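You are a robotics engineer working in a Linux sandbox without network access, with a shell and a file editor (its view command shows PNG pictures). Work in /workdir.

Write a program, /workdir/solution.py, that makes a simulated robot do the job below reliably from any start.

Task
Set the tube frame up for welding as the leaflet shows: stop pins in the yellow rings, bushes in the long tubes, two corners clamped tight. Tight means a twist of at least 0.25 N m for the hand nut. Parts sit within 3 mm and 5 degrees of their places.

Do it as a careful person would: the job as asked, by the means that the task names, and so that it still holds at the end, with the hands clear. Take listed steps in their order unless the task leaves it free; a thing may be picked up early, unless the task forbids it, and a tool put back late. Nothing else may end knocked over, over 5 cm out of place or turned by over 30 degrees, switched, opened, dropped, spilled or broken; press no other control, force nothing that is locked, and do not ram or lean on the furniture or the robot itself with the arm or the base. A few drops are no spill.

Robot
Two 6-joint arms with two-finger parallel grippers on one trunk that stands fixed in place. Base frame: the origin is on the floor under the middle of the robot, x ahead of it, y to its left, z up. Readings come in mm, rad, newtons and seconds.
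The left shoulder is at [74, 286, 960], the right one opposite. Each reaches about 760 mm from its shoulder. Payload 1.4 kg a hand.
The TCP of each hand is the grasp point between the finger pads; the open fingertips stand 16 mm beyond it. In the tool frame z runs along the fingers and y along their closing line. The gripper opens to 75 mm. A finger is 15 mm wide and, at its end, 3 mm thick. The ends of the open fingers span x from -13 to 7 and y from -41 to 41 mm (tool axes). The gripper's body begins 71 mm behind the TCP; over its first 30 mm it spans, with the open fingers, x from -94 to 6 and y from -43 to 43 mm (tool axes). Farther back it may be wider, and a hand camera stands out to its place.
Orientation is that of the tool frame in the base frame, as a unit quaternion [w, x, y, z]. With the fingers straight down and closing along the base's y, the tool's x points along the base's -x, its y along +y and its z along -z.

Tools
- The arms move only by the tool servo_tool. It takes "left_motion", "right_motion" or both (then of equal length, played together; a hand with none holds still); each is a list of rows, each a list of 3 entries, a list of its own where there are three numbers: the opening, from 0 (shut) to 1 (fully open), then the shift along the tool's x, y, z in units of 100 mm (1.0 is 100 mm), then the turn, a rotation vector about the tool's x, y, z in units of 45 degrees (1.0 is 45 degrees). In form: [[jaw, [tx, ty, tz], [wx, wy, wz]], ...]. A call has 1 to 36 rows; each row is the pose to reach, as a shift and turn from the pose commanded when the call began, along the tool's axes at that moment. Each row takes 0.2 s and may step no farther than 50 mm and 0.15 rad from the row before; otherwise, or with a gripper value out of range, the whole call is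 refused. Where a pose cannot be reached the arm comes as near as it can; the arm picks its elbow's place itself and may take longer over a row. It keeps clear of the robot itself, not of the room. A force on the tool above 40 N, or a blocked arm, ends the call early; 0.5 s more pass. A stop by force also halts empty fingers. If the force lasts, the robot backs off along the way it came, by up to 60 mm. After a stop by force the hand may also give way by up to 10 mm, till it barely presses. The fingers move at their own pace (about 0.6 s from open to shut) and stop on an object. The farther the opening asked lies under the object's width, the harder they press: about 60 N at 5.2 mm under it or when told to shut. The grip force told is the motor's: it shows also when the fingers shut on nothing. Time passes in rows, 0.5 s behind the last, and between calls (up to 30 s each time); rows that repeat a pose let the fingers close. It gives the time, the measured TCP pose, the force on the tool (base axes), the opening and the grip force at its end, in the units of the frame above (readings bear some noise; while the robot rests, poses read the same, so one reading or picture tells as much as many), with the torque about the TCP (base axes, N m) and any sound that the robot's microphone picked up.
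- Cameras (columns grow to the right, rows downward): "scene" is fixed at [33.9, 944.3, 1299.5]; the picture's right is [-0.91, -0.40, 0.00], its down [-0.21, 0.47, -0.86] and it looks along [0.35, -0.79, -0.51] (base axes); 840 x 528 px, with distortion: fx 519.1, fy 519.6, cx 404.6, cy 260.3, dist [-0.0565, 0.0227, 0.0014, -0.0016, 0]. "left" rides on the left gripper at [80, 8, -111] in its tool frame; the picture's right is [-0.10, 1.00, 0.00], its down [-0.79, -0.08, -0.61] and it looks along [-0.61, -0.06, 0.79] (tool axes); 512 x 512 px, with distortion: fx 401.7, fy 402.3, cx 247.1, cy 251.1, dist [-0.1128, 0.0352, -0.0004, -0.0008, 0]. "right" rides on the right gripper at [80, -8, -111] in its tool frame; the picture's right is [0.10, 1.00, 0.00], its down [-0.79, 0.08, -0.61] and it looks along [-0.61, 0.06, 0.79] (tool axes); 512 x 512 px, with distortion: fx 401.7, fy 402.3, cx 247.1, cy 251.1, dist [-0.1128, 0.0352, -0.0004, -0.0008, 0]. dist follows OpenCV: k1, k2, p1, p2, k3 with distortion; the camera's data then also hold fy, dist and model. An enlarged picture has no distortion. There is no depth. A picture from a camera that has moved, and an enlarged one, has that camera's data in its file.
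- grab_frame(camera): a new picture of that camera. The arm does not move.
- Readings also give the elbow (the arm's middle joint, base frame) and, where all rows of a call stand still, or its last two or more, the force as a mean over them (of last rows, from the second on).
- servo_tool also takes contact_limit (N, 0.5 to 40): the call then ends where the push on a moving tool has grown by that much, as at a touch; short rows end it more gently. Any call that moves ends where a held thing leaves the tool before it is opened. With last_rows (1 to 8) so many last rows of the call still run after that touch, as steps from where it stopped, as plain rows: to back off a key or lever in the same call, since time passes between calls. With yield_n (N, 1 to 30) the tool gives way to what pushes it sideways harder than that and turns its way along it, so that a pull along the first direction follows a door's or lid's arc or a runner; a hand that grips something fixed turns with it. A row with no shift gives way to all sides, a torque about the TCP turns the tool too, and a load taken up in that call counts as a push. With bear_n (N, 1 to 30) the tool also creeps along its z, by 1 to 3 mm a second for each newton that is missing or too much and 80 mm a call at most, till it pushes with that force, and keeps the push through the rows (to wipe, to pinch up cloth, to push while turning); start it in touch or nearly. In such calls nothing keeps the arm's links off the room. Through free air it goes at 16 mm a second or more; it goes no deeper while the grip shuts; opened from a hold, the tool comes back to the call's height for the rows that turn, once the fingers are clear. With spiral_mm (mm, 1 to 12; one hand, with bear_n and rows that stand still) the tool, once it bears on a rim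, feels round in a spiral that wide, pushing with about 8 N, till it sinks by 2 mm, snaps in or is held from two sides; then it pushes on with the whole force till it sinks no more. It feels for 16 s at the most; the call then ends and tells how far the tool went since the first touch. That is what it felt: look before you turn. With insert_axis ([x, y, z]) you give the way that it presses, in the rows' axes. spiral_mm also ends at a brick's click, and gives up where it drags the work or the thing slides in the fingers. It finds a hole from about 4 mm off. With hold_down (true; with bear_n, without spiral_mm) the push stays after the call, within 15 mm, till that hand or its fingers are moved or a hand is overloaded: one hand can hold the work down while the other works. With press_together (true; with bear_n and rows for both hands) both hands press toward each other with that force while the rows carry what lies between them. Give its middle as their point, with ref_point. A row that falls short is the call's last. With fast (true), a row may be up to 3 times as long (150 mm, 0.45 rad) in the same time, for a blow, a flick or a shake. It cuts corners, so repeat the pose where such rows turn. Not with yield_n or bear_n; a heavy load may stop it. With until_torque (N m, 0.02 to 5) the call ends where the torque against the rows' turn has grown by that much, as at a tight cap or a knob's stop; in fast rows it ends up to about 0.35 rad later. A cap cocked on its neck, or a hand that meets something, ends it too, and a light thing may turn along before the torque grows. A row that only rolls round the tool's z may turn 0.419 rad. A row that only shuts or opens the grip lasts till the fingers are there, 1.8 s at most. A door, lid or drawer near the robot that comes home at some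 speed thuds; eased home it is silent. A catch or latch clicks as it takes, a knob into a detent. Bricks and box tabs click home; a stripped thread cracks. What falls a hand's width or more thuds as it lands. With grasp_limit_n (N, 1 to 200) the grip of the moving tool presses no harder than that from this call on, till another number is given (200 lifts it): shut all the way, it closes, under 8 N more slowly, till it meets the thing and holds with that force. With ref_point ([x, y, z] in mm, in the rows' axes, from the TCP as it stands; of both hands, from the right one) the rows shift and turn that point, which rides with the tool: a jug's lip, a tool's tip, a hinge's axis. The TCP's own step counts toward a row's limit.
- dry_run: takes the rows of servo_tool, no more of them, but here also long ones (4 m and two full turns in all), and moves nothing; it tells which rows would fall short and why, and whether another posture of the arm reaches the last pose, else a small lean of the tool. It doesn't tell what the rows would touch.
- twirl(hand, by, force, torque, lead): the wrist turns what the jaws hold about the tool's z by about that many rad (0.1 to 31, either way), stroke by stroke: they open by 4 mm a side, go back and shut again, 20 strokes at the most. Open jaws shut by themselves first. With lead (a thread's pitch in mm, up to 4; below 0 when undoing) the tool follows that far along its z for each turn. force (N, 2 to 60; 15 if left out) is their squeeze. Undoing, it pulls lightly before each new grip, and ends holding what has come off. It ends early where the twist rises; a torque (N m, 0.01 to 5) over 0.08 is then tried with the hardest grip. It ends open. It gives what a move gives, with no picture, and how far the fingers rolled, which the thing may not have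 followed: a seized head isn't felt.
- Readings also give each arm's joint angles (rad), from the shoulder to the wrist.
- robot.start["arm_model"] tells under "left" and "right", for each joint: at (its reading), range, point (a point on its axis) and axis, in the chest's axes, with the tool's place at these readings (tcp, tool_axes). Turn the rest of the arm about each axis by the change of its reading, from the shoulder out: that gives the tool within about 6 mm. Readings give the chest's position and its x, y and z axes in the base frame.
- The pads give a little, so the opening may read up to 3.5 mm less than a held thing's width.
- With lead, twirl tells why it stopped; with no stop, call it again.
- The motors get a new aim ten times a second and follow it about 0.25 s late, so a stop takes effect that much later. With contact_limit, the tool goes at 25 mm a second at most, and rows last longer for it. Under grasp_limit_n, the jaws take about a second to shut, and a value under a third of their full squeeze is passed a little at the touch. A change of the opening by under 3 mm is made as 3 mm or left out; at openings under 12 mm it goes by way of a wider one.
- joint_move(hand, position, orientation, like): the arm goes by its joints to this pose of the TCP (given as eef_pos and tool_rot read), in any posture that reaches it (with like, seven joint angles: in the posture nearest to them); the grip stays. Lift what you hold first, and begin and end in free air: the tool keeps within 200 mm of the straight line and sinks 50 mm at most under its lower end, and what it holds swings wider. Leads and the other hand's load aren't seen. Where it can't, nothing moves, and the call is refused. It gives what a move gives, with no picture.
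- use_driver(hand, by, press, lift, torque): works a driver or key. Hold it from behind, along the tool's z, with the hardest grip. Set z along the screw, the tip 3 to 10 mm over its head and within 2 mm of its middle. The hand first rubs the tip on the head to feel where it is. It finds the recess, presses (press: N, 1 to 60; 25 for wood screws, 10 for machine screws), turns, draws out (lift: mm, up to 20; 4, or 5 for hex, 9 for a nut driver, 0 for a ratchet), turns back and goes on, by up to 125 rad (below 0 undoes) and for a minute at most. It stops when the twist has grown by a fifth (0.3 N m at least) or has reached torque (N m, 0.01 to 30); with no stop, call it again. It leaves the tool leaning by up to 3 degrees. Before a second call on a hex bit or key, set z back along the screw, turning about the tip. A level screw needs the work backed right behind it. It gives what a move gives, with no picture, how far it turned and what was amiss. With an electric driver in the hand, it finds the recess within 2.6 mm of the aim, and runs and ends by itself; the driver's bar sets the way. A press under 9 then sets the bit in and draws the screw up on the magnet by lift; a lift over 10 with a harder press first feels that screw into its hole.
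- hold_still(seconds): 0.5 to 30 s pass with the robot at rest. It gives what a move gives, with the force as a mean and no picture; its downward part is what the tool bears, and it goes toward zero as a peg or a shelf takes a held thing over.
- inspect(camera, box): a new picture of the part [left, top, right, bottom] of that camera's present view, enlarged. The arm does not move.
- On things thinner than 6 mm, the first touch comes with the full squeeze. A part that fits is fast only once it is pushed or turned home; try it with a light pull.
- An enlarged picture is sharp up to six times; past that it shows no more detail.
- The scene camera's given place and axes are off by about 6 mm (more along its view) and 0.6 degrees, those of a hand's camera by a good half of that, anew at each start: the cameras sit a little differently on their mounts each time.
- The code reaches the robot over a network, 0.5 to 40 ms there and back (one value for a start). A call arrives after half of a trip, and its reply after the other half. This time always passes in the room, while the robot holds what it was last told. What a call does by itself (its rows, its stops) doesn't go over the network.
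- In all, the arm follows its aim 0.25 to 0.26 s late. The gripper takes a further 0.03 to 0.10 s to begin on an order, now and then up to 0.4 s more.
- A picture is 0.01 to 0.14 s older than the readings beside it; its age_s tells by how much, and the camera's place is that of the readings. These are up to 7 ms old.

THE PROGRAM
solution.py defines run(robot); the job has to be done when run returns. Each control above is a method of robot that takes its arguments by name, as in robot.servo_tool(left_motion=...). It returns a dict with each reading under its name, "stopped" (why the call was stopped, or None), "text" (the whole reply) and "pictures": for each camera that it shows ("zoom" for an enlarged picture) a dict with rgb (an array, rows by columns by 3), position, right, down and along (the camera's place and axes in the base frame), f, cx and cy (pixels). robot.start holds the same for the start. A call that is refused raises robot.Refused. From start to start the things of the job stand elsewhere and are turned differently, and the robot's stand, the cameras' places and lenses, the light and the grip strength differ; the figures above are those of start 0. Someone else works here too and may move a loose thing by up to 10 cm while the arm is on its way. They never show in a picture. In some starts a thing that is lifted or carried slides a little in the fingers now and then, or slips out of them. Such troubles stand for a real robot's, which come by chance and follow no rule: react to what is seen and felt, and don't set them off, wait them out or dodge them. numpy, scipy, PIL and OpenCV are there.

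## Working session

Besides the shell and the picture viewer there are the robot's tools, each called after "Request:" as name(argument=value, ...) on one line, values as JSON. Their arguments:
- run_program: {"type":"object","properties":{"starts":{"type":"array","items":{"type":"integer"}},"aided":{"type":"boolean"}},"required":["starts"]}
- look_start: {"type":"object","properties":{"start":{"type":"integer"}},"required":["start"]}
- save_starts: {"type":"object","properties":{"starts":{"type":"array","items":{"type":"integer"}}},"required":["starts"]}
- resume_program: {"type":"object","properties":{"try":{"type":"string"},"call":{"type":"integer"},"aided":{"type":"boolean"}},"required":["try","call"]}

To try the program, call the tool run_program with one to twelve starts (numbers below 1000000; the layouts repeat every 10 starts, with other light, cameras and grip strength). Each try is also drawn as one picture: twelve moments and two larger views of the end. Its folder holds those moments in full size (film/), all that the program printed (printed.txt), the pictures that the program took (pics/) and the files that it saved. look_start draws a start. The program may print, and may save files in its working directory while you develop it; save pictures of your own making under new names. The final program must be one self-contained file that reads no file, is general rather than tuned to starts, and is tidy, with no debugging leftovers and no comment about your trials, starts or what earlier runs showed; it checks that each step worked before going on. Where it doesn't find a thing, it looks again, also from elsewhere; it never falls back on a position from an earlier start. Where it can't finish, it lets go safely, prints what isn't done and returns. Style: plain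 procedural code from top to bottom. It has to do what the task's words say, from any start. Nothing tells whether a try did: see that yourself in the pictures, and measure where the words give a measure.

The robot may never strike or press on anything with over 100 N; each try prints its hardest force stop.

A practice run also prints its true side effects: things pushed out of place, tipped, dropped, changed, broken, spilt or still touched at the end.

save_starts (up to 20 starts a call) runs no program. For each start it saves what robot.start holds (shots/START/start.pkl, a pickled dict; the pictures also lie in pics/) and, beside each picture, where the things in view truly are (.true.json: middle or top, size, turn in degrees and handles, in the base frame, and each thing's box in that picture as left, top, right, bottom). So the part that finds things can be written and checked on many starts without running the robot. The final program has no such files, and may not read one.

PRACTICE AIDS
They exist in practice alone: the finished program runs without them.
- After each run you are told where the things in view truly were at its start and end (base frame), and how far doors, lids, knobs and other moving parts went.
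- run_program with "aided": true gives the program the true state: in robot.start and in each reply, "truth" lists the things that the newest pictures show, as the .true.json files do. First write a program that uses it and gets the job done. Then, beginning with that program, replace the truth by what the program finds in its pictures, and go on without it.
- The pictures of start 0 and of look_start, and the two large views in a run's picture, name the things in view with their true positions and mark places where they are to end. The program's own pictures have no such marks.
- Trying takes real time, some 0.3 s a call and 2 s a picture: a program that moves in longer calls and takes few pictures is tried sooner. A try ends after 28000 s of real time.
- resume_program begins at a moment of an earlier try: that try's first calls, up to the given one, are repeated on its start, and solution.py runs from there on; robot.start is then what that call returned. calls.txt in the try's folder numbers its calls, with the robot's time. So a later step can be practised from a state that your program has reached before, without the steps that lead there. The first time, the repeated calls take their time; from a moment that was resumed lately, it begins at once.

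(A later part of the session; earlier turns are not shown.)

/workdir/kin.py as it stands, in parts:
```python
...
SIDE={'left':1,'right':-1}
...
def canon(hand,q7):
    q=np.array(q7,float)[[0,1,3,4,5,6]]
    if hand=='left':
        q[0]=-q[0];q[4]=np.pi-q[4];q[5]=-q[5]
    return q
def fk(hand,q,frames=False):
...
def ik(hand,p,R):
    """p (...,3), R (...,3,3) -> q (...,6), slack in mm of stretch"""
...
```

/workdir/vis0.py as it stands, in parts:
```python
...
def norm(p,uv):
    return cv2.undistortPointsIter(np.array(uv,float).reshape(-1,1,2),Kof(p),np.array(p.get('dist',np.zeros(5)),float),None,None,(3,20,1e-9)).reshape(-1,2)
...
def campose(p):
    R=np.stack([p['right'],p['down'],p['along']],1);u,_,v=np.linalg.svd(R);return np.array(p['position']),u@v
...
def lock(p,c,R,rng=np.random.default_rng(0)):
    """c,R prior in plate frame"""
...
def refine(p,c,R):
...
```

Request:
run_program(starts=[0,1,2,3,4,5,6,7,8,9])

```text
start 0: the program ran to its end; ended at 114 s after 103 calls; force stops 0; side effects: none; picture: runs/006_start0/film.png
truly, at the start (base frame, mm): stop pin middle [313.0, -107.0, 760.0], turned 51.0 degrees; stop pin middle [700.0, -170.0, 760.0], turned -135.0 degrees; stop pin middle [505.0, -374.0, 760.0], turned 91.0 degrees; stop pin middle [496.0, -248.0, 760.0], turned -127.0 degrees; stop pin middle [686.0, -276.0, 760.0], turned -146.0 degrees; stop pin middle [398.0, -315.0, 760.0], turned 119.0 degrees; stop pin middle [555.0, -397.0, 752.0], turned -180.0 degrees; stop pin middle [667.0, -241.0, 752.0], turned 90.0 degrees; long tube middle [477.0, 293.0, 752.0], turned 0.0 degrees; long tube middle [587.0, 356.0, 752.0], turned 5.0 degrees; short tube middle [377.0, 566.0, 752.0], turned -14.0 degrees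; short tube middle [575.0, 445.0, 752.0], turned -11.0 degrees; bronze bush middle [625.0, -454.0, 759.0], turned 106.0 degrees; clamp bar middle [490.0, -158.0, 747.0], turned -106.0 degrees; thick washer middle [740.0, -374.0, 744.0], turned -96.0 degrees; bronze bush middle [642.0, -334.0, 751.0], turned 84.0 degrees
truly, at the end (base frame, mm): stop pin middle [313.0, -107.0, 760.0], turned 51.0 degrees; stop pin middle [700.0, -170.0, 760.0], turned -135.0 degrees; stop pin middle [505.0, -374.0, 760.0], turned 91.0 degrees; stop pin middle [496.0, -248.0, 760.0], turned -127.0 degrees; stop pin middle [686.0, -276.0, 760.0], turned -146.0 degrees; stop pin middle [398.0, -315.0, 760.0], turned 119.0 degrees; stop pin middle [555.0, -397.0, 752.0], turned -180.0 degrees; stop pin middle [667.0, -241.0, 752.0], turned 90.0 degrees; long tube middle [477.0, 293.0, 752.0], turned 0.0 degrees; long tube middle [587.0, 356.0, 752.0], turned 5.0 degrees; short tube middle [377.0, 566.0, 752.0], turned -14.0 degrees; short tube middle [575.0, 445.0, 752.0], turned -11.0 degrees; bronze bush middle [625.0, -454.0, 759.0], turned 106.0 degrees; clamp bar middle [490.0, -158.0, 747.0], turned -106.0 degrees; thick washer middle [740.0, -374.0, 744.0], turned -96.0 degrees; bronze bush middle [642.0, -334.0, 751.0], turned 84.0 degrees
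plate (np.float64(20.773548684488308), (np.float64(472.6788893187265), np.float64(84.07912833238385)))

start 1: the program ran to its end; ended at 125 s after 103 calls; force stops 0; side effects: none; picture: runs/006_start1/film.png
truly, at the start (base frame, mm): stop pin middle [541.0, -132.0, 760.0], turned -175.0 degrees; stop pin middle [216.0, -325.0, 760.0], turned -23.0 degrees; stop pin middle [246.0, -605.0, 760.0], turned -60.0 degrees; stop pin middle [360.0, -516.0, 760.0], turned 117.0 degrees; stop pin middle [393.0, -661.0, 760.0], turned -72.0 degrees; stop pin middle [545.0, -694.0, 760.0], turned -104.0 degrees; stop pin middle [310.0, -542.0, 760.0], turned -137.0 degrees; stop pin middle [397.0, -530.0, 752.0], turned 111.0 degrees; long tube middle [414.0, 91.0, 752.0], turned 180.0 degrees; long tube middle [380.0, 20.0, 752.0], turned -5.0 degrees; short tube middle [440.0, 313.0, 752.0], turned -137.0 degrees; short tube middle [500.0, 167.0, 752.0], turned -21.0 degrees; bronze bush middle [597.0, -565.0, 759.0], turned -21.0 degrees; clamp bar middle [435.0, -753.0, 747.0], turned -110.0 degrees; thick washer middle [337.0, -719.0, 744.0], turned -161.0 degrees; bronze bush middle [301.0, -397.0, 759.0], turned -28.0 degrees
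truly, at the end (base frame, mm): stop pin middle [541.0, -132.0, 760.0], turned -175.0 degrees; stop pin middle [216.0, -325.0, 760.0], turned -23.0 degrees; stop pin middle [246.0, -605.0, 760.0], turned -60.0 degrees; stop pin middle [360.0, -516.0, 760.0], turned 117.0 degrees; stop pin middle [393.0, -661.0, 760.0], turned -72.0 degrees; stop pin middle [545.0, -694.0, 760.0], turned -104.0 degrees; stop pin middle [310.0, -542.0, 760.0], turned -137.0 degrees; stop pin middle [397.0, -530.0, 752.0], turned 111.0 degrees; long tube middle [414.0, 91.0, 752.0], turned 180.0 degrees; long tube middle [380.0, 20.0, 752.0], turned -5.0 degrees; short tube middle [440.0, 313.0, 752.0], turned -137.0 degrees; short tube middle [500.0, 167.0, 752.0], turned -21.0 degrees; bronze bush middle [597.0, -565.0, 759.0], turned -21.0 degrees; clamp bar middle [435.0, -753.0, 747.0], turned -110.0 degrees; thick washer middle [337.0, -719.0, 744.0], turned -161.0 degrees; bronze bush middle [301.0, -397.0, 759.0], turned -28.0 degrees
plate (np.float64(13.331854934570751), (np.float64(380.53435955603493), np.float64(-214.4636456875914)))

start 2: the program ran to its end; ended at 123 s after 103 calls; force stops 0; side effects: none; picture: runs/006_start2/film.png
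truly, at the start (base frame, mm): stop pin middle [509.0, -140.0, 760.0], turned 172.0 degrees; stop pin middle [340.0, -217.0, 760.0], turned 169.0 degrees; stop pin middle [490.0, -321.0, 760.0], turned -172.0 degrees; stop pin middle [441.0, -304.0, 760.0], turned 7.0 degrees; stop pin middle [481.0, -388.0, 760.0], turned 37.0 degrees; stop pin middle [700.0, -324.0, 760.0], turned 19.0 degrees; stop pin middle [782.0, -404.0, 752.0], turned -12.0 degrees; stop pin middle [464.0, -218.0, 760.0], turned 141.0 degrees; long tube middle [589.0, 330.0, 752.0], turned 179.0 degrees; long tube middle [506.0, 276.0, 752.0], turned -5.0 degrees; short tube middle [658.0, 474.0, 752.0], turned -177.0 degrees; short tube middle [431.0, 433.0, 752.0], turned 34.0 degrees; bronze bush middle [537.0, -367.0, 759.0], turned 8.0 degrees; clamp bar middle [571.0, -502.0, 747.0], turned -80.0 degrees; thick washer middle [473.0, -447.0, 744.0], turned 20.0 degrees; bronze bush middle [520.0, -275.0, 759.0], turned -34.0 degrees
truly, at the end (base frame, mm): stop pin middle [509.0, -140.0, 760.0], turned 172.0 degrees; stop pin middle [340.0, -217.0, 760.0], turned 169.0 degrees; stop pin middle [490.0, -321.0, 760.0], turned -172.0 degrees; stop pin middle [441.0, -304.0, 760.0], turned 7.0 degrees; stop pin middle [481.0, -388.0, 760.0], turned 37.0 degrees; stop pin middle [700.0, -324.0, 760.0], turned 19.0 degrees; stop pin middle [782.0, -404.0, 752.0], turned -12.0 degrees; stop pin middle [464.0, -218.0, 760.0], turned 141.0 degrees; long tube middle [589.0, 330.0, 752.0], turned 179.0 degrees; long tube middle [506.0, 276.0, 752.0], turned -5.0 degrees; short tube middle [658.0, 474.0, 752.0], turned -177.0 degrees; short tube middle [431.0, 433.0, 752.0], turned 34.0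 degrees; bronze bush middle [537.0, -367.0, 759.0], turned 8.0 degrees; clamp bar middle [571.0, -502.0, 747.0], turned -80.0 degrees; thick washer middle [473.0, -447.0, 744.0], turned 20.0 degrees; bronze bush middle [520.0, -275.0, 759.0], turned -34.0 degrees
plate (np.float64(11.010041715035065), (np.float64(537.1623104611068), np.float64(20.138557727442645)))

start 3: the program ran to its end; ended at 120 s after 103 calls; force stops 0; side effects: none; picture: runs/006_start3/film.png
truly, at the start (base frame, mm): stop pin middle [448.0, -357.0, 760.0], turned -162.0 degrees; stop pin middle [510.0, -303.0, 760.0], turned -128.0 degrees; stop pin middle [674.0, 5.0, 752.0], turned -41.0 degrees; stop pin middle [652.0, -94.0, 760.0], turned -24.0 degrees; stop pin middle [311.0, -222.0, 760.0], turned 37.0 degrees; stop pin middle [534.0, -395.0, 752.0], turned 87.0 degrees; stop pin middle [697.0, -362.0, 760.0], turned 70.0 degrees; stop pin middle [359.0, -209.0, 760.0], turned 72.0 degrees; long tube middle [459.0, 391.0, 752.0], turned -179.0 degrees; long tube middle [526.0, 315.0, 752.0], turned 2.0 degrees; short tube middle [551.0, 597.0, 752.0], turned -61.0 degrees; short tube middle [367.0, 446.0, 752.0], turned 0.0 degrees; bronze bush middle [755.0, -277.0, 759.0], turned 136.0 degrees; clamp bar middle [714.0, -189.0, 747.0], turned -99.0 degrees; thick washer middle [642.0, -39.0, 744.0], turned 34.0 degrees; bronze bush middle [697.0, -414.0, 759.0], turned 98.0 degrees
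truly, at the end (base frame, mm): stop pin middle [448.0, -357.0, 760.0], turned -162.0 degrees; stop pin middle [510.0, -303.0, 760.0], turned -128.0 degrees; stop pin middle [674.0, 5.0, 752.0], turned -41.0 degrees; stop pin middle [652.0, -94.0, 760.0], turned -24.0 degrees; stop pin middle [311.0, -222.0, 760.0], turned 37.0 degrees; stop pin middle [534.0, -395.0, 752.0], turned 87.0 degrees; stop pin middle [697.0, -362.0, 760.0], turned 70.0 degrees; stop pin middle [359.0, -209.0, 760.0], turned 72.0 degrees; long tube middle [459.0, 391.0, 752.0], turned -179.0 degrees; long tube middle [526.0, 315.0, 752.0], turned 2.0 degrees; short tube middle [551.0, 597.0, 752.0], turned -61.0 degrees; short tube middle [367.0, 446.0, 752.0], turned 0.0 degrees; bronze bush middle [755.0, -277.0, 759.0], turned 136.0 degrees; clamp bar middle [714.0, -189.0, 747.0], turned -99.0 degrees; thick washer middle [642.0, -39.0, 744.0], turned 34.0 degrees; bronze bush middle [697.0, -414.0, 759.0], turned 98.0 degrees
plate (np.float64(17.230890365809604), (np.float64(498.53618807337193), np.float64(115.06304829141527)))

start 4: the program ran to its end; ended at 124 s after 103 calls; force stops 0; side effects: none; picture: runs/006_start4/film.png
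truly, at the start (base frame, mm): stop pin middle [331.0, -110.0, 760.0], turned 149.0 degrees; stop pin middle [457.0, -152.0, 760.0], turned -166.0 degrees; stop pin middle [731.0, -215.0, 760.0], turned 78.0 degrees; stop pin middle [502.0, -226.0, 760.0], turned 99.0 degrees; stop pin middle [381.0, -185.0, 760.0], turned 133.0 degrees; stop pin middle [391.0, -318.0, 760.0], turned 66.0 degrees; stop pin middle [725.0, -298.0, 760.0], turned 126.0 degrees; stop pin middle [741.0, -395.0, 760.0], turned -59.0 degrees; long tube middle [522.0, 345.0, 752.0], turned -178.0 degrees; long tube middle [492.0, 292.0, 752.0], turned -3.0 degrees; short tube middle [618.0, 530.0, 752.0], turned 142.0 degrees; short tube middle [569.0, 428.0, 752.0], turned 177.0 degrees; bronze bush middle [501.0, -319.0, 759.0], turned -170.0 degrees; clamp bar middle [593.0, -466.0, 747.0], turned 178.0 degrees; thick washer middle [357.0, -304.0, 744.0], turned -52.0 degrees; bronze bush middle [475.0, -391.0, 759.0], turned 107.0 degrees
truly, at the end (base frame, mm): stop pin middle [331.0, -110.0, 760.0], turned 149.0 degrees; stop pin middle [457.0, -152.0, 760.0], turned -166.0 degrees; stop pin middle [502.0, -226.0, 760.0], turned 99.0 degrees; stop pin middle [381.0, -185.0, 760.0], turned 133.0 degrees; stop pin middle [391.0, -318.0, 760.0], turned 66.0 degrees; stop pin middle [741.0, -395.0, 760.0], turned -59.0 degrees; long tube middle [522.0, 345.0, 752.0], turned -178.0 degrees; long tube middle [492.0, 292.0, 752.0], turned -3.0 degrees; short tube middle [618.0, 530.0, 752.0], turned 142.0 degrees; short tube middle [569.0, 428.0, 752.0], turned 177.0 degrees; bronze bush middle [501.0, -319.0, 759.0], turned -170.0 degrees; clamp bar middle [593.0, -466.0, 747.0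], turned 178.0 degrees; thick washer middle [357.0, -304.0, 744.0], turned -52.0 degrees; bronze bush middle [475.0, -391.0, 759.0], turned 107.0 degrees; clamp bar middle [468.0, -227.0, 747.0], turned -88.0 degrees; thick washer middle [417.0, -244.0, 744.0], turned 134.0 degrees
plate (np.float64(12.066686054634276), (np.float64(544.0642654744441), np.float64(31.61482096348982)))

start 5: the program ran to its end; ended at 117 s after 103 calls; force stops 0; side effects: none; picture: runs/006_start5/film.png
truly, at the start (base frame, mm): stop pin middle [449.0, -218.0, 760.0], turned -72.0 degrees; stop pin middle [333.0, -377.0, 760.0], turned -75.0 degrees; stop pin middle [345.0, -235.0, 760.0], turned -64.0 degrees; stop pin middle [633.0, -187.0, 760.0], turned 34.0 degrees; stop pin middle [499.0, -239.0, 771.0], turned -79.0 degrees; stop pin middle [493.0, -440.0, 760.0], turned 39.0 degrees; stop pin middle [446.0, -139.0, 760.0], turned 104.0 degrees; stop pin middle [281.0, -167.0, 760.0], turned 87.0 degrees; long tube middle [406.0, 398.0, 752.0], turned -178.0 degrees; long tube middle [405.0, 298.0, 752.0], turned -1.0 degrees; short tube middle [360.0, 624.0, 752.0], turned 68.0 degrees; short tube middle [325.0, 488.0, 752.0], turned 14.0 degrees; bronze bush middle [295.0, -293.0, 759.0], turned -103.0 degrees; clamp bar middle [270.0, -43.0, 747.0], turned 114.0 degrees; thick washer middle [408.0, -298.0, 744.0], turned -156.0 degrees; bronze bush middle [492.0, -101.0, 751.0], turned 151.0 degrees
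truly, at the end (base frame, mm): stop pin middle [449.0, -218.0, 760.0], turned -72.0 degrees; stop pin middle [333.0, -377.0, 760.0], turned -75.0 degrees; stop pin middle [345.0, -235.0, 760.0], turned -64.0 degrees; stop pin middle [633.0, -187.0, 760.0], turned 34.0 degrees; stop pin middle [499.0, -239.0, 771.0], turned -79.0 degrees; stop pin middle [493.0, -440.0, 760.0], turned 39.0 degrees; stop pin middle [446.0, -139.0, 760.0], turned 104.0 degrees; stop pin middle [281.0, -167.0, 760.0], turned 87.0 degrees; long tube middle [406.0, 398.0, 752.0], turned -178.0 degrees; long tube middle [405.0, 298.0, 752.0], turned -1.0 degrees; short tube middle [360.0, 624.0, 752.0], turned 68.0 degrees; short tube middle [325.0, 488.0, 752.0], turned 14.0 degrees; bronze bush middle [295.0, -293.0, 759.0], turned -103.0 degrees; clamp bar middle [270.0, -43.0, 747.0], turned 114.0 degrees; thick washer middle [408.0, -298.0, 744.0], turned -156.0 degrees; clamp bar middle [365.0, -123.0, 747.0], turned -31.0 degrees
plate (np.float64(11.125452808361931), (np.float64(429.27443906783964), np.float64(104.10201313997032)))

start 6: the program ran to its end; ended at 131 s after 103 calls; force stops 0; side effects: none; picture: runs/006_start6/film.png
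truly, at the start (base frame, mm): stop pin middle [638.0, 63.0, 760.0], turned -24.0 degrees; stop pin middle [554.0, -98.0, 760.0], turned 65.0 degrees; stop pin middle [392.0, -213.0, 760.0], turned -82.0 degrees; stop pin middle [385.0, -296.0, 760.0], turned 139.0 degrees; stop pin middle [415.0, -132.0, 760.0], turned 97.0 degrees; stop pin middle [451.0, -288.0, 760.0], turned 95.0 degrees; stop pin middle [650.0, -195.0, 760.0], turned 143.0 degrees; stop pin middle [658.0, -419.0, 760.0], turned -109.0 degrees; long tube middle [519.0, 406.0, 752.0], turned 175.0 degrees; long tube middle [524.0, 317.0, 752.0], turned 2.0 degrees; short tube middle [524.0, 623.0, 752.0], turned 81.0 degrees; short tube middle [455.0, 478.0, 752.0], turned -5.0 degrees; bronze bush middle [540.0, -435.0, 759.0], turned 66.0 degrees; clamp bar middle [322.0, -9.0, 747.0], turned -88.0 degrees; thick washer middle [420.0, -375.0, 744.0], turned 135.0 degrees; bronze bush middle [296.0, -100.0, 759.0], turned -104.0 degrees
truly, at the end (base frame, mm): stop pin middle [638.0, 63.0, 760.0], turned -24.0 degrees; stop pin middle [554.0, -98.0, 760.0], turned 65.0 degrees; stop pin middle [392.0, -213.0, 760.0], turned -82.0 degrees; stop pin middle [385.0, -296.0, 760.0], turned 139.0 degrees; stop pin middle [415.0, -132.0, 760.0], turned 97.0 degrees; stop pin middle [451.0, -288.0, 760.0], turned 95.0 degrees; stop pin middle [650.0, -195.0, 760.0], turned 143.0 degrees; stop pin middle [658.0, -419.0, 760.0], turned -109.0 degrees; long tube middle [519.0, 406.0, 752.0], turned 175.0 degrees; long tube middle [524.0, 317.0, 752.0], turned 2.0 degrees; short tube middle [524.0, 623.0, 752.0], turned 81.0 degrees; short tube middle [455.0, 478.0, 752.0], turned -5.0 degrees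; bronze bush middle [540.0, -435.0, 759.0], turned 66.0 degrees; clamp bar middle [322.0, -9.0, 747.0], turned -88.0 degrees; thick washer middle [420.0, -375.0, 744.0], turned 135.0 degrees; bronze bush middle [296.0, -100.0, 759.0], turned -104.0 degrees
plate (np.float64(21.38833231899337), (np.float64(488.63330090845784), np.float64(81.60180411880373)))

start 7: the program ran to its end; ended at 122 s after 103 calls; force stops 0; side effects: none; picture: runs/006_start7/film.png
truly, at the start (base frame, mm): stop pin middle [247.0, -394.0, 760.0], turned -19.0 degrees; stop pin middle [356.0, -661.0, 760.0], turned -71.0 degrees; stop pin middle [534.0, -337.0, 760.0], turned 28.0 degrees; stop pin middle [514.0, -714.0, 760.0], turned -91.0 degrees; stop pin middle [562.0, -536.0, 760.0], turned 0.0 degrees; stop pin middle [292.0, -533.0, 760.0], turned 142.0 degrees; stop pin middle [459.0, -719.0, 760.0], turned -111.0 degrees; stop pin middle [291.0, -603.0, 760.0], turned 104.0 degrees; long tube middle [404.0, 310.0, 752.0], turned 176.0 degrees; long tube middle [401.0, 30.0, 752.0], turned 8.0 degrees; short tube middle [394.0, 229.0, 752.0], turned -172.0 degrees; short tube middle [522.0, 139.0, 752.0], turned -156.0 degrees; bronze bush middle [586.0, -475.0, 759.0], turned -78.0 degrees; clamp bar middle [397.0, -446.0, 747.0], turned 79.0 degrees; thick washer middle [651.0, -578.0, 744.0], turned -103.0 degrees; bronze bush middle [256.0, -474.0, 759.0], turned -100.0 degrees
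truly, at the end (base frame, mm): stop pin middle [247.0, -394.0, 760.0], turned -19.0 degrees; stop pin middle [356.0, -661.0, 760.0], turned -71.0 degrees; stop pin middle [534.0, -337.0, 760.0], turned 28.0 degrees; stop pin middle [514.0, -714.0, 760.0], turned -91.0 degrees; stop pin middle [562.0, -536.0, 760.0], turned 0.0 degrees; stop pin middle [292.0, -533.0, 760.0], turned 142.0 degrees; stop pin middle [459.0, -719.0, 760.0], turned -111.0 degrees; stop pin middle [291.0, -603.0, 760.0], turned 104.0 degrees; long tube middle [404.0, 310.0, 752.0], turned 176.0 degrees; long tube middle [401.0, 30.0, 752.0], turned 8.0 degrees; short tube middle [394.0, 229.0, 752.0], turned -172.0 degrees; short tube middle [522.0, 139.0, 752.0], turned -156.0 degrees; bronze bush middle [586.0, -475.0, 759.0], turned -78.0 degrees; clamp bar middle [397.0, -446.0, 747.0], turned 79.0 degrees; thick washer middle [651.0, -578.0, 744.0], turned -103.0 degrees; bronze bush middle [256.0, -474.0, 759.0], turned -100.0 degrees
plate (np.float64(10.369717707668183), (np.float64(397.5168968503413), np.float64(-207.03726887642375)))

start 8: the program ran to its end; ended at 128 s after 103 calls; force stops 0; side effects: none; picture: runs/006_start8/film.png
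truly, at the start (base frame, mm): stop pin middle [372.0, -256.0, 760.0], turned -11.0 degrees; stop pin middle [425.0, -102.0, 760.0], turned -160.0 degrees; stop pin middle [314.0, -175.0, 760.0], turned -16.0 degrees; stop pin middle [447.0, -381.0, 760.0], turned -17.0 degrees; stop pin middle [403.0, -302.0, 760.0], turned -80.0 degrees; stop pin middle [301.0, -341.0, 760.0], turned -153.0 degrees; stop pin middle [514.0, -281.0, 760.0], turned -29.0 degrees; stop pin middle [697.0, -244.0, 760.0], turned -164.0 degrees; long tube middle [599.0, 395.0, 752.0], turned -179.0 degrees; long tube middle [400.0, 322.0, 752.0], turned 172.0 degrees; short tube middle [547.0, 581.0, 752.0], turned -53.0 degrees; short tube middle [374.0, 471.0, 752.0], turned 0.0 degrees; bronze bush middle [753.0, -398.0, 759.0], turned -97.0 degrees; clamp bar middle [473.0, -197.0, 747.0], turned -87.0 degrees; thick washer middle [318.0, -386.0, 744.0], turned 25.0 degrees; bronze bush middle [428.0, -217.0, 759.0], turned 9.0 degrees
truly, at the end (base frame, mm): stop pin middle [372.0, -256.0, 760.0], turned -11.0 degrees; stop pin middle [425.0, -102.0, 760.0], turned -160.0 degrees; stop pin middle [314.0, -175.0, 760.0], turned -16.0 degrees; stop pin middle [447.0, -381.0, 760.0], turned -17.0 degrees; stop pin middle [403.0, -302.0, 760.0], turned -80.0 degrees; stop pin middle [301.0, -341.0, 760.0], turned -153.0 degrees; stop pin middle [514.0, -281.0, 760.0], turned -29.0 degrees; stop pin middle [697.0, -244.0, 760.0], turned -164.0 degrees; long tube middle [599.0, 395.0, 752.0], turned -179.0 degrees; long tube middle [400.0, 322.0, 752.0], turned 172.0 degrees; short tube middle [547.0, 581.0, 752.0], turned -53.0 degrees; short tube middle [374.0, 471.0, 752.0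], turned 0.0 degrees; bronze bush middle [753.0, -398.0, 759.0], turned -97.0 degrees; clamp bar middle [473.0, -197.0, 747.0], turned -87.0 degrees; thick washer middle [318.0, -386.0, 744.0], turned 25.0 degrees; bronze bush middle [428.0, -217.0, 759.0], turned 9.0 degrees
plate (np.float64(15.915884737839285), (np.float64(505.7535702716823), np.float64(97.26864752719257)))

start 9: the program ran to its end; ended at 115 s after 103 calls; force stops 0; side effects: none; picture: runs/006_start9/film.png
truly, at the start (base frame, mm): stop pin middle [520.0, -458.0, 760.0], turned 2.0 degrees; stop pin middle [496.0, -189.0, 760.0], turned 128.0 degrees; stop pin middle [489.0, -412.0, 760.0], turned 50.0 degrees; stop pin middle [472.0, -352.0, 760.0], turned 117.0 degrees; stop pin middle [342.0, -142.0, 760.0], turned -132.0 degrees; stop pin middle [595.0, -461.0, 760.0], turned -125.0 degrees; stop pin middle [615.0, -142.0, 760.0], turned 91.0 degrees; stop pin middle [536.0, -375.0, 752.0], turned 90.0 degrees; long tube middle [532.0, 359.0, 752.0], turned -5.0 degrees; long tube middle [544.0, 271.0, 752.0], turned -7.0 degrees; short tube middle [571.0, 510.0, 752.0], turned -76.0 degrees; short tube middle [398.0, 521.0, 752.0], turned 90.0 degrees; bronze bush middle [680.0, -78.0, 759.0], turned 126.0 degrees; clamp bar middle [756.0, -348.0, 747.0], turned 6.0 degrees; thick washer middle [371.0, -277.0, 744.0], turned -162.0 degrees; bronze bush middle [612.0, -511.0, 759.0], turned -166.0 degrees
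truly, at the end (base frame, mm): stop pin middle [520.0, -458.0, 760.0], turned 2.0 degrees; stop pin middle [496.0, -189.0, 760.0], turned 128.0 degrees; stop pin middle [489.0, -412.0, 760.0], turned 50.0 degrees; stop pin middle [472.0, -352.0, 760.0], turned 117.0 degrees; stop pin middle [342.0, -142.0, 760.0], turned -132.0 degrees; stop pin middle [595.0, -461.0, 760.0], turned -125.0 degrees; stop pin middle [615.0, -142.0, 760.0], turned 91.0 degrees; stop pin middle [536.0, -375.0, 752.0], turned 90.0 degrees; long tube middle [532.0, 359.0, 752.0], turned -5.0 degrees; long tube middle [544.0, 271.0, 752.0], turned -7.0 degrees; short tube middle [571.0, 510.0, 752.0], turned -76.0 degrees; short tube middle [398.0, 521.0, 752.0], turned 90.0 degrees; bronze bush middle [680.0, -78.0, 759.0], turned 126.0 degrees; clamp bar middle [756.0, -348.0, 747.0], turned 6.0 degrees; thick washer middle [371.0, -277.0, 744.0], turned -162.0 degrees; bronze bush middle [612.0, -511.0, 759.0], turned -166.0 degrees
plate (np.float64(12.400975589831775), (np.float64(553.5088759894094), np.float64(60.69432498045782)))
```

```bash
cd /workdir; ls -la --time-style=full-iso runs/006*/data.pkl
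```

```text
-rw-r--r-- 1 agent agent 16713570 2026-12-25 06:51:08.121547442 +0000 runs/006_start0/data.pkl
-rw-r--r-- 1 agent agent 17116767 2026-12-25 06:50:56.577547020 +0000 runs/006_start1/data.pkl
-rw-r--r-- 1 agent agent 16543548 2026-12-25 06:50:55.545546982 +0000 runs/006_start2/data.pkl
-rw-r--r-- 1 agent agent 18766871 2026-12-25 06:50:54.033546927 +0000 runs/006_start3/data.pkl
-rw-r--r-- 1 agent agent 16252821 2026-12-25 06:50:30.737546075 +0000 runs/006_start4/data.pkl
-rw-r--r-- 1 agent agent 19000849 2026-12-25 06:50:55.241546971 +0000 runs/006_start5/data.pkl
-rw-r--r-- 1 agent agent 17707073 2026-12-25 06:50:37.725546331 +0000 runs/006_start6/data.pkl
-rw-r--r-- 1 agent agent 16810466 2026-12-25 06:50:32.845546152 +0000 runs/006_start7/data.pkl
-rw-r--r-- 1 agent agent 19007420 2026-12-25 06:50:33.993546194 +0000 runs/006_start8/data.pkl
-rw-r--r-- 1 agent agent 16918708 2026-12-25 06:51:11.573547568 +0000 runs/006_start9/data.pkl
```

```bash
cd /workdir; cat > proc6.py <<'E'
import pickle,glob
from vis0 import *
for s in range(10):
    run=f'runs/006_start{s}';C,D=pickle.load(open(run+'/data.pkl','rb'));C=np.r_[C,770];out=[]
    for d in D:
        if d['tag']=='survey':continue
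        d['pic']['rgb']=cv2.imdecode(d['pic']['rgb'],1)
        c0,R0=campose(d['pic']);r=lock(d['pic'],c0-C,R0);r2=r and refine(d['pic'],r[0],r[1])
        if not r2:print('fail',s,d['h']);continue
        d['pic'].pop('rgb');d['c'],d['R'],d['e'],d['n']=r2[:4];out.append(d)
    pickle.dump((C,out),open(run+'/fit.pkl','wb'))
    E=[d for d in out if d['tag'][:3]=='rep'][1:]
    qc=np.array([ik('right',*d['cmd'])[0] for d in E]);qj=np.array([canon('right',d['r']['right_joint angles']) for d in E])
    T=np.array([d['c']+d['R']@[0,-5,137]-d['cmd'][0] for d in E]);T2=np.array([d['r']['right_eef_pos']-d['cmd'][0] for d in E])
    print(s,E[0]['tag'],'lag',np.degrees((qc-qj).mean(0)),'sd',np.degrees((qc-qj).std(0)),'true sd',T.std(0),'read sd',T2.std(0),'diff',(T-T2).std(0))
E
time python proc6.py
python - <<'E'
import pickle,cv2,numpy as np
for s in [2,5]:
    C,D=pickle.load(open(f'/workdir/runs/006_start{s}/data.pkl','rb'))
    ims=[cv2.imdecode(d['pic']['rgb'],1)[:420,:,::-1] for d in D if d['tag']=='survey']
    ims=ims[:2]+ims[4:]
    cv2.imwrite(f'/workdir/pics/sv{s}.png',np.vstack([np.hstack(ims[i:i+4]) for i in(0,4,8)]))
E
```

```text
0 rep1 lag [ 0.32  0.73 -0.49  0.24  0.33  0.3 ] sd [0.04 0.14 0.19 0.14 0.13 0.08] true sd [0.6  0.42 0.89] read sd [0.55 0.45 0.91] diff [0.12 0.15 0.16]
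1 rep0 lag [ 0.24  0.69 -0.55  0.28  0.35  0.29] sd [0.1  0.2  0.18 0.14 0.12 0.15] true sd [0.46 0.41 0.53] read sd [0.44 0.35 0.48] diff [0.11 0.17 0.18]
2 rep0 lag [ 0.22  0.76 -0.39  0.14  0.36  0.33] sd [0.07 0.21 0.26 0.14 0.18 0.14] true sd [0.38 0.4  0.98] read sd [0.5  0.31 0.73] diff [0.19 0.18 0.31]
3 rep0 lag [ 0.3   0.57 -0.52  0.2   0.42  0.41] sd [0.09 0.21 0.23 0.13 0.19 0.12] true sd [0.75 0.75 0.69] read sd [0.67 0.76 0.73] diff [0.18 0.19 0.25]
4 rep2 lag [ 0.01  0.07 -0.19 -0.01  0.03  0.01] sd [0.07 0.17 0.35 0.17 0.07 0.11] true sd [0.48 0.5  1.91] read sd [0.63 0.46 1.82] diff [0.26 0.33 0.15]
5 rep0 lag [ 0.18  0.87 -0.67  0.25  0.35  0.36] sd [0.09 0.14 0.27 0.2  0.15 0.14] true sd [0.6  0.55 0.49] read sd [0.63 0.51 0.48] diff [0.15 0.18 0.09]
6 rep2 lag [-0.   -0.09 -0.01 -0.05  0.08  0.04] sd [0.08 0.13 0.2  0.14 0.08 0.13] true sd [0.68 0.64 1.64] read sd [0.62 0.42 1.67] diff [0.27 0.33 0.19]
7 rep1 lag [ 0.19  0.56 -0.49  0.22  0.34  0.35] sd [0.04 0.14 0.12 0.15 0.07 0.09] true sd [0.4  0.16 0.29] read sd [0.39 0.15 0.35] diff [0.12 0.08 0.26]
8 rep2 lag [-0.01  0.12  0.08 -0.07  0.09 -0.03] sd [0.04 0.21 0.66 0.36 0.08 0.07] true sd [0.54 0.59 2.79] read sd [0.63 0.57 2.65] diff [0.3  0.45 1.13]
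9 rep0 lag [ 0.19  0.89 -0.71  0.38  0.42  0.32] sd [0.05 0.16 0.22 0.15 0.07 0.09] true sd [0.53 0.23 0.61] read sd [0.36 0.31 0.63] diff [0.25 0.19 0.19]
real	1m30.473s
user	1m29.720s
sys	0m0.666s
```

View /workdir/pics/sv2.png

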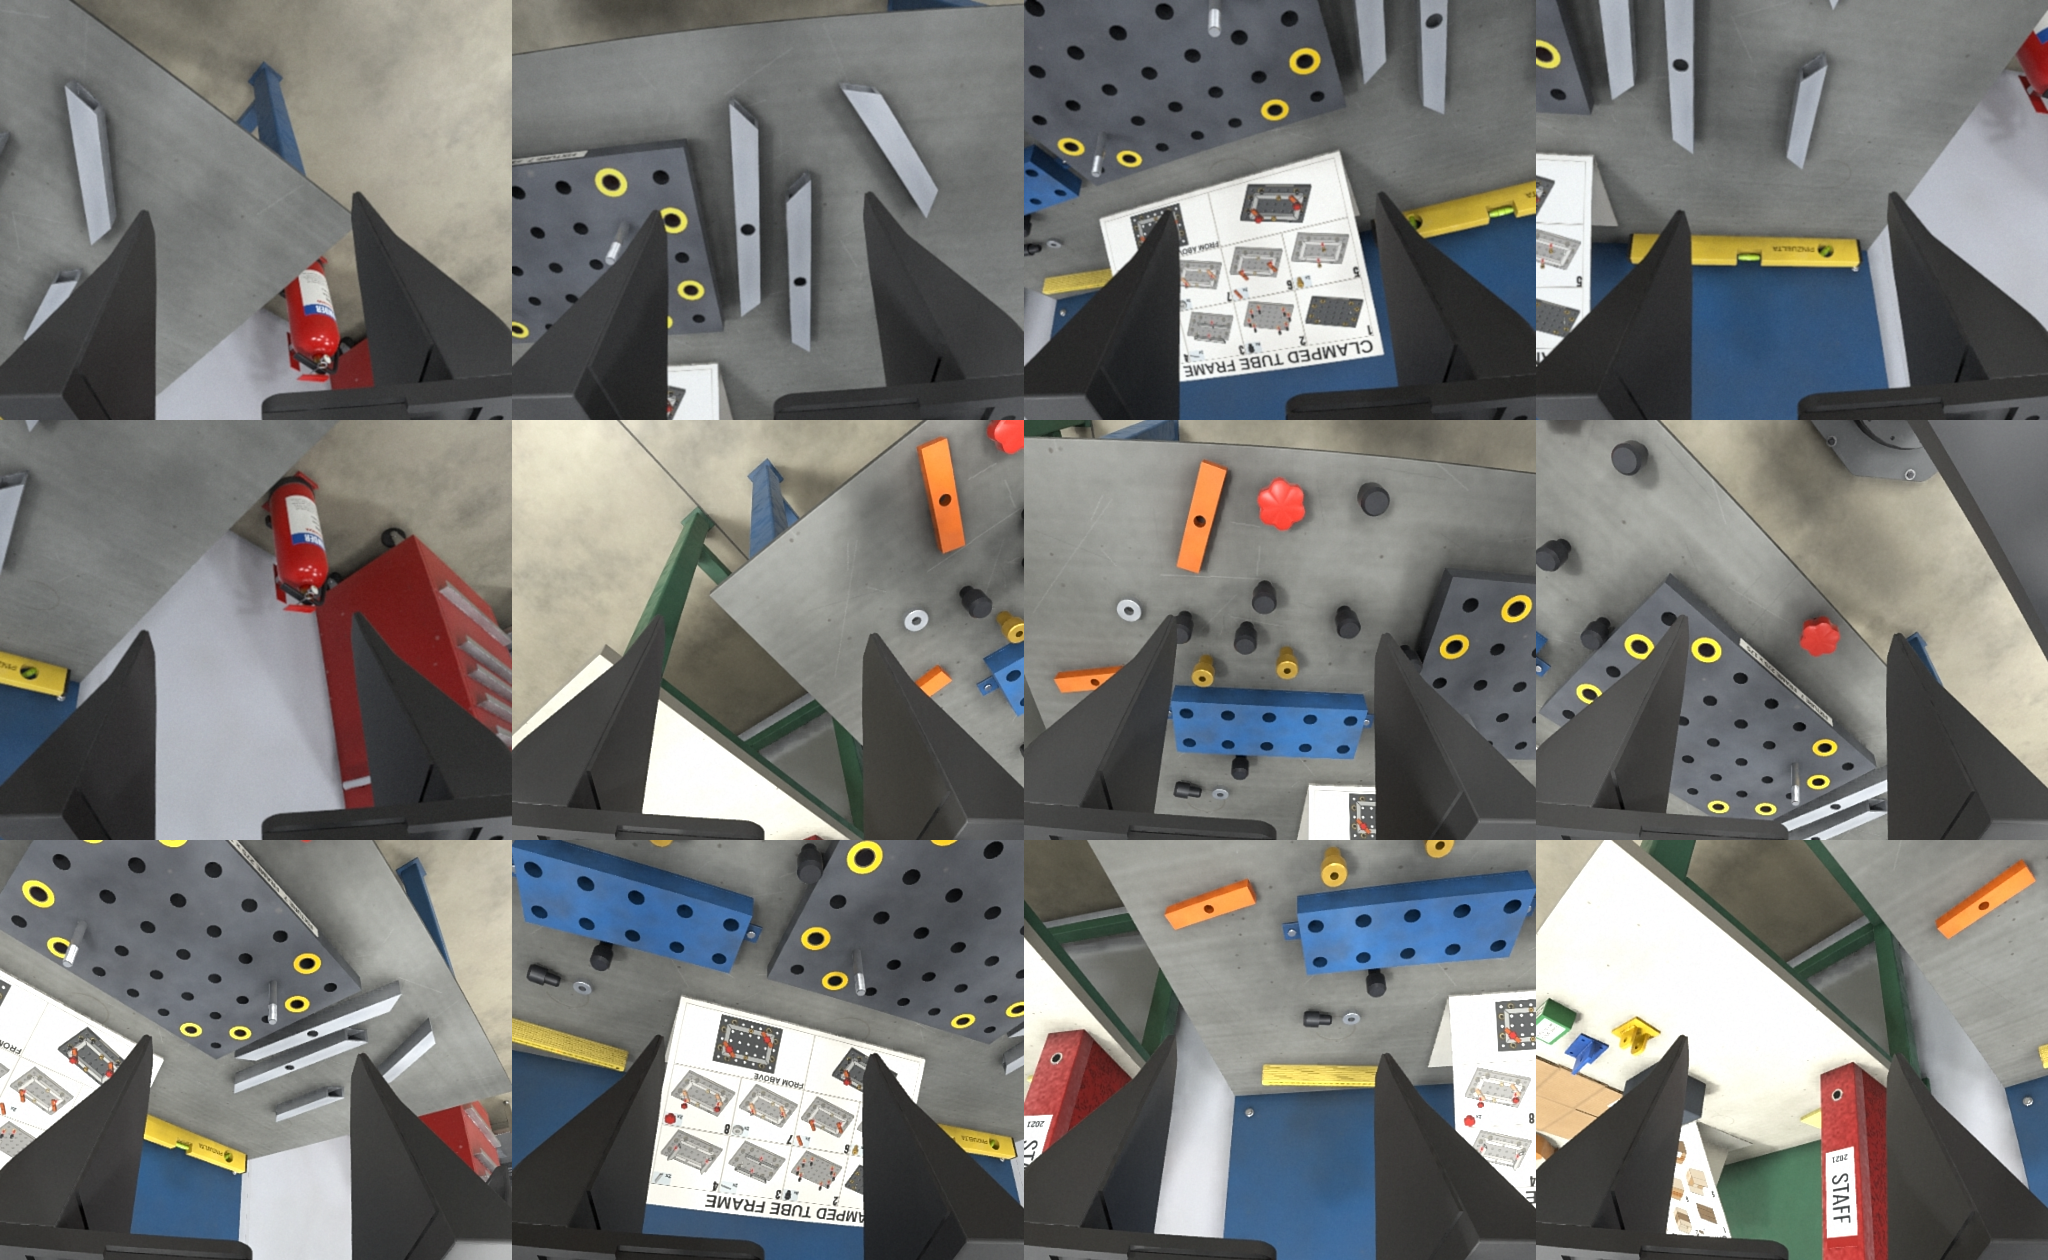

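```bash
cd /workdir; cat > fit2.py <<'E'
import pickle,sys
from vis0 import *
def unquat(q): return Rot.from_quat([q[1],q[2],q[3],q[0]]).as_matrix()
def gtorque(h,q):
    p,R,pts,ax=fk(h,q,True)
    masses=[(1,.5*(pts[1]+pts[2]),1.0),(2,pts[2],.5),(2,.5*(pts[2]+pts[3]),.7),(3,pts[3],.4),(4,pts[4],.4),(5,pts[4]+R[:,2]*70,.7)]
    t=np.zeros(6)
    for j in range(6):
        for k,c,m in masses:
            if k>=j:t[j]+=np.cross(c-pts[j],[0,0,-9.81e-3*m])@ax[j]
    return t
def mount(h):
    s=SIDE[h];a=np.array([-.61,-.06*s,.79]);r=np.array([-.1*s,1,0]);a/=np.linalg.norm(a);r-=a*(a@r);r/=np.linalg.norm(r)
    return np.array([80,8*s,-111.]),np.stack([r,np.cross(a,r),a],1)
allv=[]
for s in range(10):
    C,D=pickle.load(open(f'runs/006_start{s}/fit.pkl','rb'))
    for h in SIDE:
        E=[d for d in D if d['h']==h and d['tag']=='cal'];M=[];J=[]
        for d in E:
            p=np.array(d['r'][h+'_eef_pos']);R=unquat(d['r'][h+'_tool_rot']);c,Rc=campose(d['pic'])
            M.append(np.r_[R.T@(c-p),Rot.from_matrix(R.T@Rc).as_rotvec()]);qj=canon(h,d['r'][h+'_joint angles'])
            pj,Rj=fk(h,qj);J.append(np.r_[Rj.T@(pj-p),Rj.T@(c-pj)])
        M=np.array(M);J=np.array(J)
        print(s,h,'mount',M.mean(0)[:3],np.round(M.mean(0)[3:],4).tolist(),'sd',M.std(0)[:3],np.degrees(M.std(0)[3:]),'fk-read',J.mean(0),J.std(0))
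E
python fit2.py
```

```text
0 left mount [  79.95    7.63 -109.78] [-0.4952, -0.5469, 1.6029] sd [0.4  0.46 0.16] [0.07 0.03 0.04] fk-read [   0.01    0.07    0.     79.95    7.61 -109.77] [0.27 0.26 0.22 0.43 0.46 0.19]
0 right mount [  80.65   -7.98 -111.  ] [-0.533, -0.4835, 1.4174] sd [0.15 0.14 0.17] [0.06 0.04 0.06] fk-read [  -0.07    0.03   -0.06   80.71   -7.97 -110.95] [0.28 0.34 0.33 0.22 0.25 0.25]
1 left mount [  81.18    8.15 -109.97] [-0.4982, -0.5474, 1.5991] sd [0.64 0.59 0.26] [0.07 0.07 0.06] fk-read [   0.04    0.15   -0.03   81.15    8.09 -109.93] [0.23 0.27 0.21 0.67 0.67 0.3 ]
1 right mount [  80.38   -7.9  -111.01] [-0.5326, -0.4823, 1.4144] sd [0.23 0.24 0.15] [0.1  0.12 0.07] fk-read [   0.1     0.     -0.06   80.36   -7.94 -110.89] [0.27 0.22 0.23 0.36 0.32 0.21]
2 left mount [  81.48    7.49 -109.68] [-0.4962, -0.5469, 1.6017] sd [0.68 0.77 0.4 ] [0.07 0.05 0.03] fk-read [   0.12   -0.04    0.07   81.46    7.55 -109.68] [0.31 0.22 0.3  0.66 0.71 0.37]
2 right mount [  80.53   -7.71 -110.88] [-0.5335, -0.4837, 1.4148] sd [0.27 0.32 0.2 ] [0.06 0.04 0.04] fk-read [   0.09   -0.12   -0.06   80.43   -7.61 -110.83] [0.29 0.38 0.32 0.37 0.36 0.15]
3 left mount [  80.46    8.6  -109.93] [-0.4964, -0.548, 1.6018] sd [0.65 0.38 0.12] [0.05 0.07 0.04] fk-read [  -0.05    0.03   -0.03   80.48    8.57 -109.92] [0.21 0.24 0.21 0.59 0.4  0.2 ]
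3 right mount [  80.44   -7.95 -110.94] [-0.5332, -0.484, 1.4151] sd [0.23 0.17 0.14] [0.06 0.04 0.04] fk-read [   0.      0.03   -0.15   80.41   -8.03 -110.81] [0.38 0.31 0.28 0.31 0.24 0.32]
4 left mount [  79.99    7.76 -109.74] [-0.4962, -0.5475, 1.6014] sd [0.33 0.45 0.17] [0.06 0.04 0.04] fk-read [  -0.1    -0.21   -0.05   80.11    7.87 -109.68] [0.18 0.25 0.28 0.32 0.56 0.29]
4 right mount [  80.54   -7.97 -110.99] [-0.5342, -0.4834, 1.4145] sd [0.23 0.18 0.13] [0.04 0.05 0.04] fk-read [  -0.11   -0.01   -0.06   80.6    -7.91 -110.97] [0.36 0.21 0.25 0.28 0.28 0.21]
5 left mount [  81.34    7.83 -110.04] [-0.4947, -0.5467, 1.6021] sd [0.19 0.49 0.23] [0.05 0.05 0.03] fk-read [  -0.02   -0.05   -0.09   81.43    7.8  -109.9 ] [0.33 0.21 0.32 0.35 0.57 0.36]
5 right mount [  80.24   -7.77 -110.92] [-0.5334, -0.4827, 1.4155] sd [0.24 0.22 0.19] [0.07 0.05 0.04] fk-read [  -0.09   -0.09   -0.1    80.29   -7.68 -110.85] [0.31 0.23 0.27 0.33 0.22 0.27]
6 left mount [  81.47    7.83 -109.67] [-0.4953, -0.5475, 1.6027] sd [0.6  1.11 0.34] [0.03 0.04 0.03] fk-read [   0.05    0.04    0.04   81.5     7.73 -109.66] [0.3  0.28 0.24 0.67 1.14 0.35]
6 right mount [  80.2    -7.81 -110.87] [-0.5333, -0.484, 1.4164] sd [0.2  0.3  0.23] [0.06 0.07 0.05] fk-read [  -0.     -0.07    0.04   80.16   -7.77 -110.93] [0.34 0.37 0.32 0.28 0.41 0.29]
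7 left mount [  81.12    8.22 -109.96] [-0.4964, -0.5473, 1.6023] sd [0.77 0.76 0.23] [0.05 0.04 0.04] fk-read [   0.13   -0.06    0.24   81.02    8.26 -110.17] [0.25 0.33 0.27 0.77 0.63 0.31]
7 right mount [  80.4    -8.02 -110.92] [-0.5334, -0.4843, 1.4156] sd [0.19 0.21 0.15] [0.04 0.03 0.04] fk-read [  -0.05   -0.01   -0.21   80.42   -8.06 -110.73] [0.38 0.26 0.21 0.27 0.21 0.22]
8 left mount [  80.07    8.07 -109.53] [-0.496, -0.5472, 1.6018] sd [0.41 0.62 0.14] [0.04 0.06 0.03] fk-read [  -0.04    0.      0.06   80.07    8.09 -109.61] [0.21 0.26 0.21 0.4  0.65 0.18]
8 right mount [  80.47   -8.06 -111.02] [-0.5333, -0.4834, 1.4164] sd [0.21 0.19 0.2 ] [0.06 0.07 0.05] fk-read [   0.11   -0.02   -0.01   80.38   -8.04 -110.98] [0.33 0.33 0.28 0.3  0.27 0.29]
9 left mount [  80.74    8.54 -109.95] [-0.4963, -0.5479, 1.6005] sd [0.71 0.63 0.19] [0.07 0.06 0.04] fk-read [  -0.02    0.07   -0.02   80.76    8.5  -109.92] [0.28 0.26 0.15 0.6  0.54 0.13]
9 right mount [  80.17   -8.04 -110.76] [-0.5329, -0.4831, 1.4146] sd [0.22 0.24 0.18] [0.05 0.05 0.03] fk-read [  -0.05   -0.15   -0.01   80.23   -7.9  -110.74] [0.23 0.3  0.28 0.17 0.24 0.29]
```

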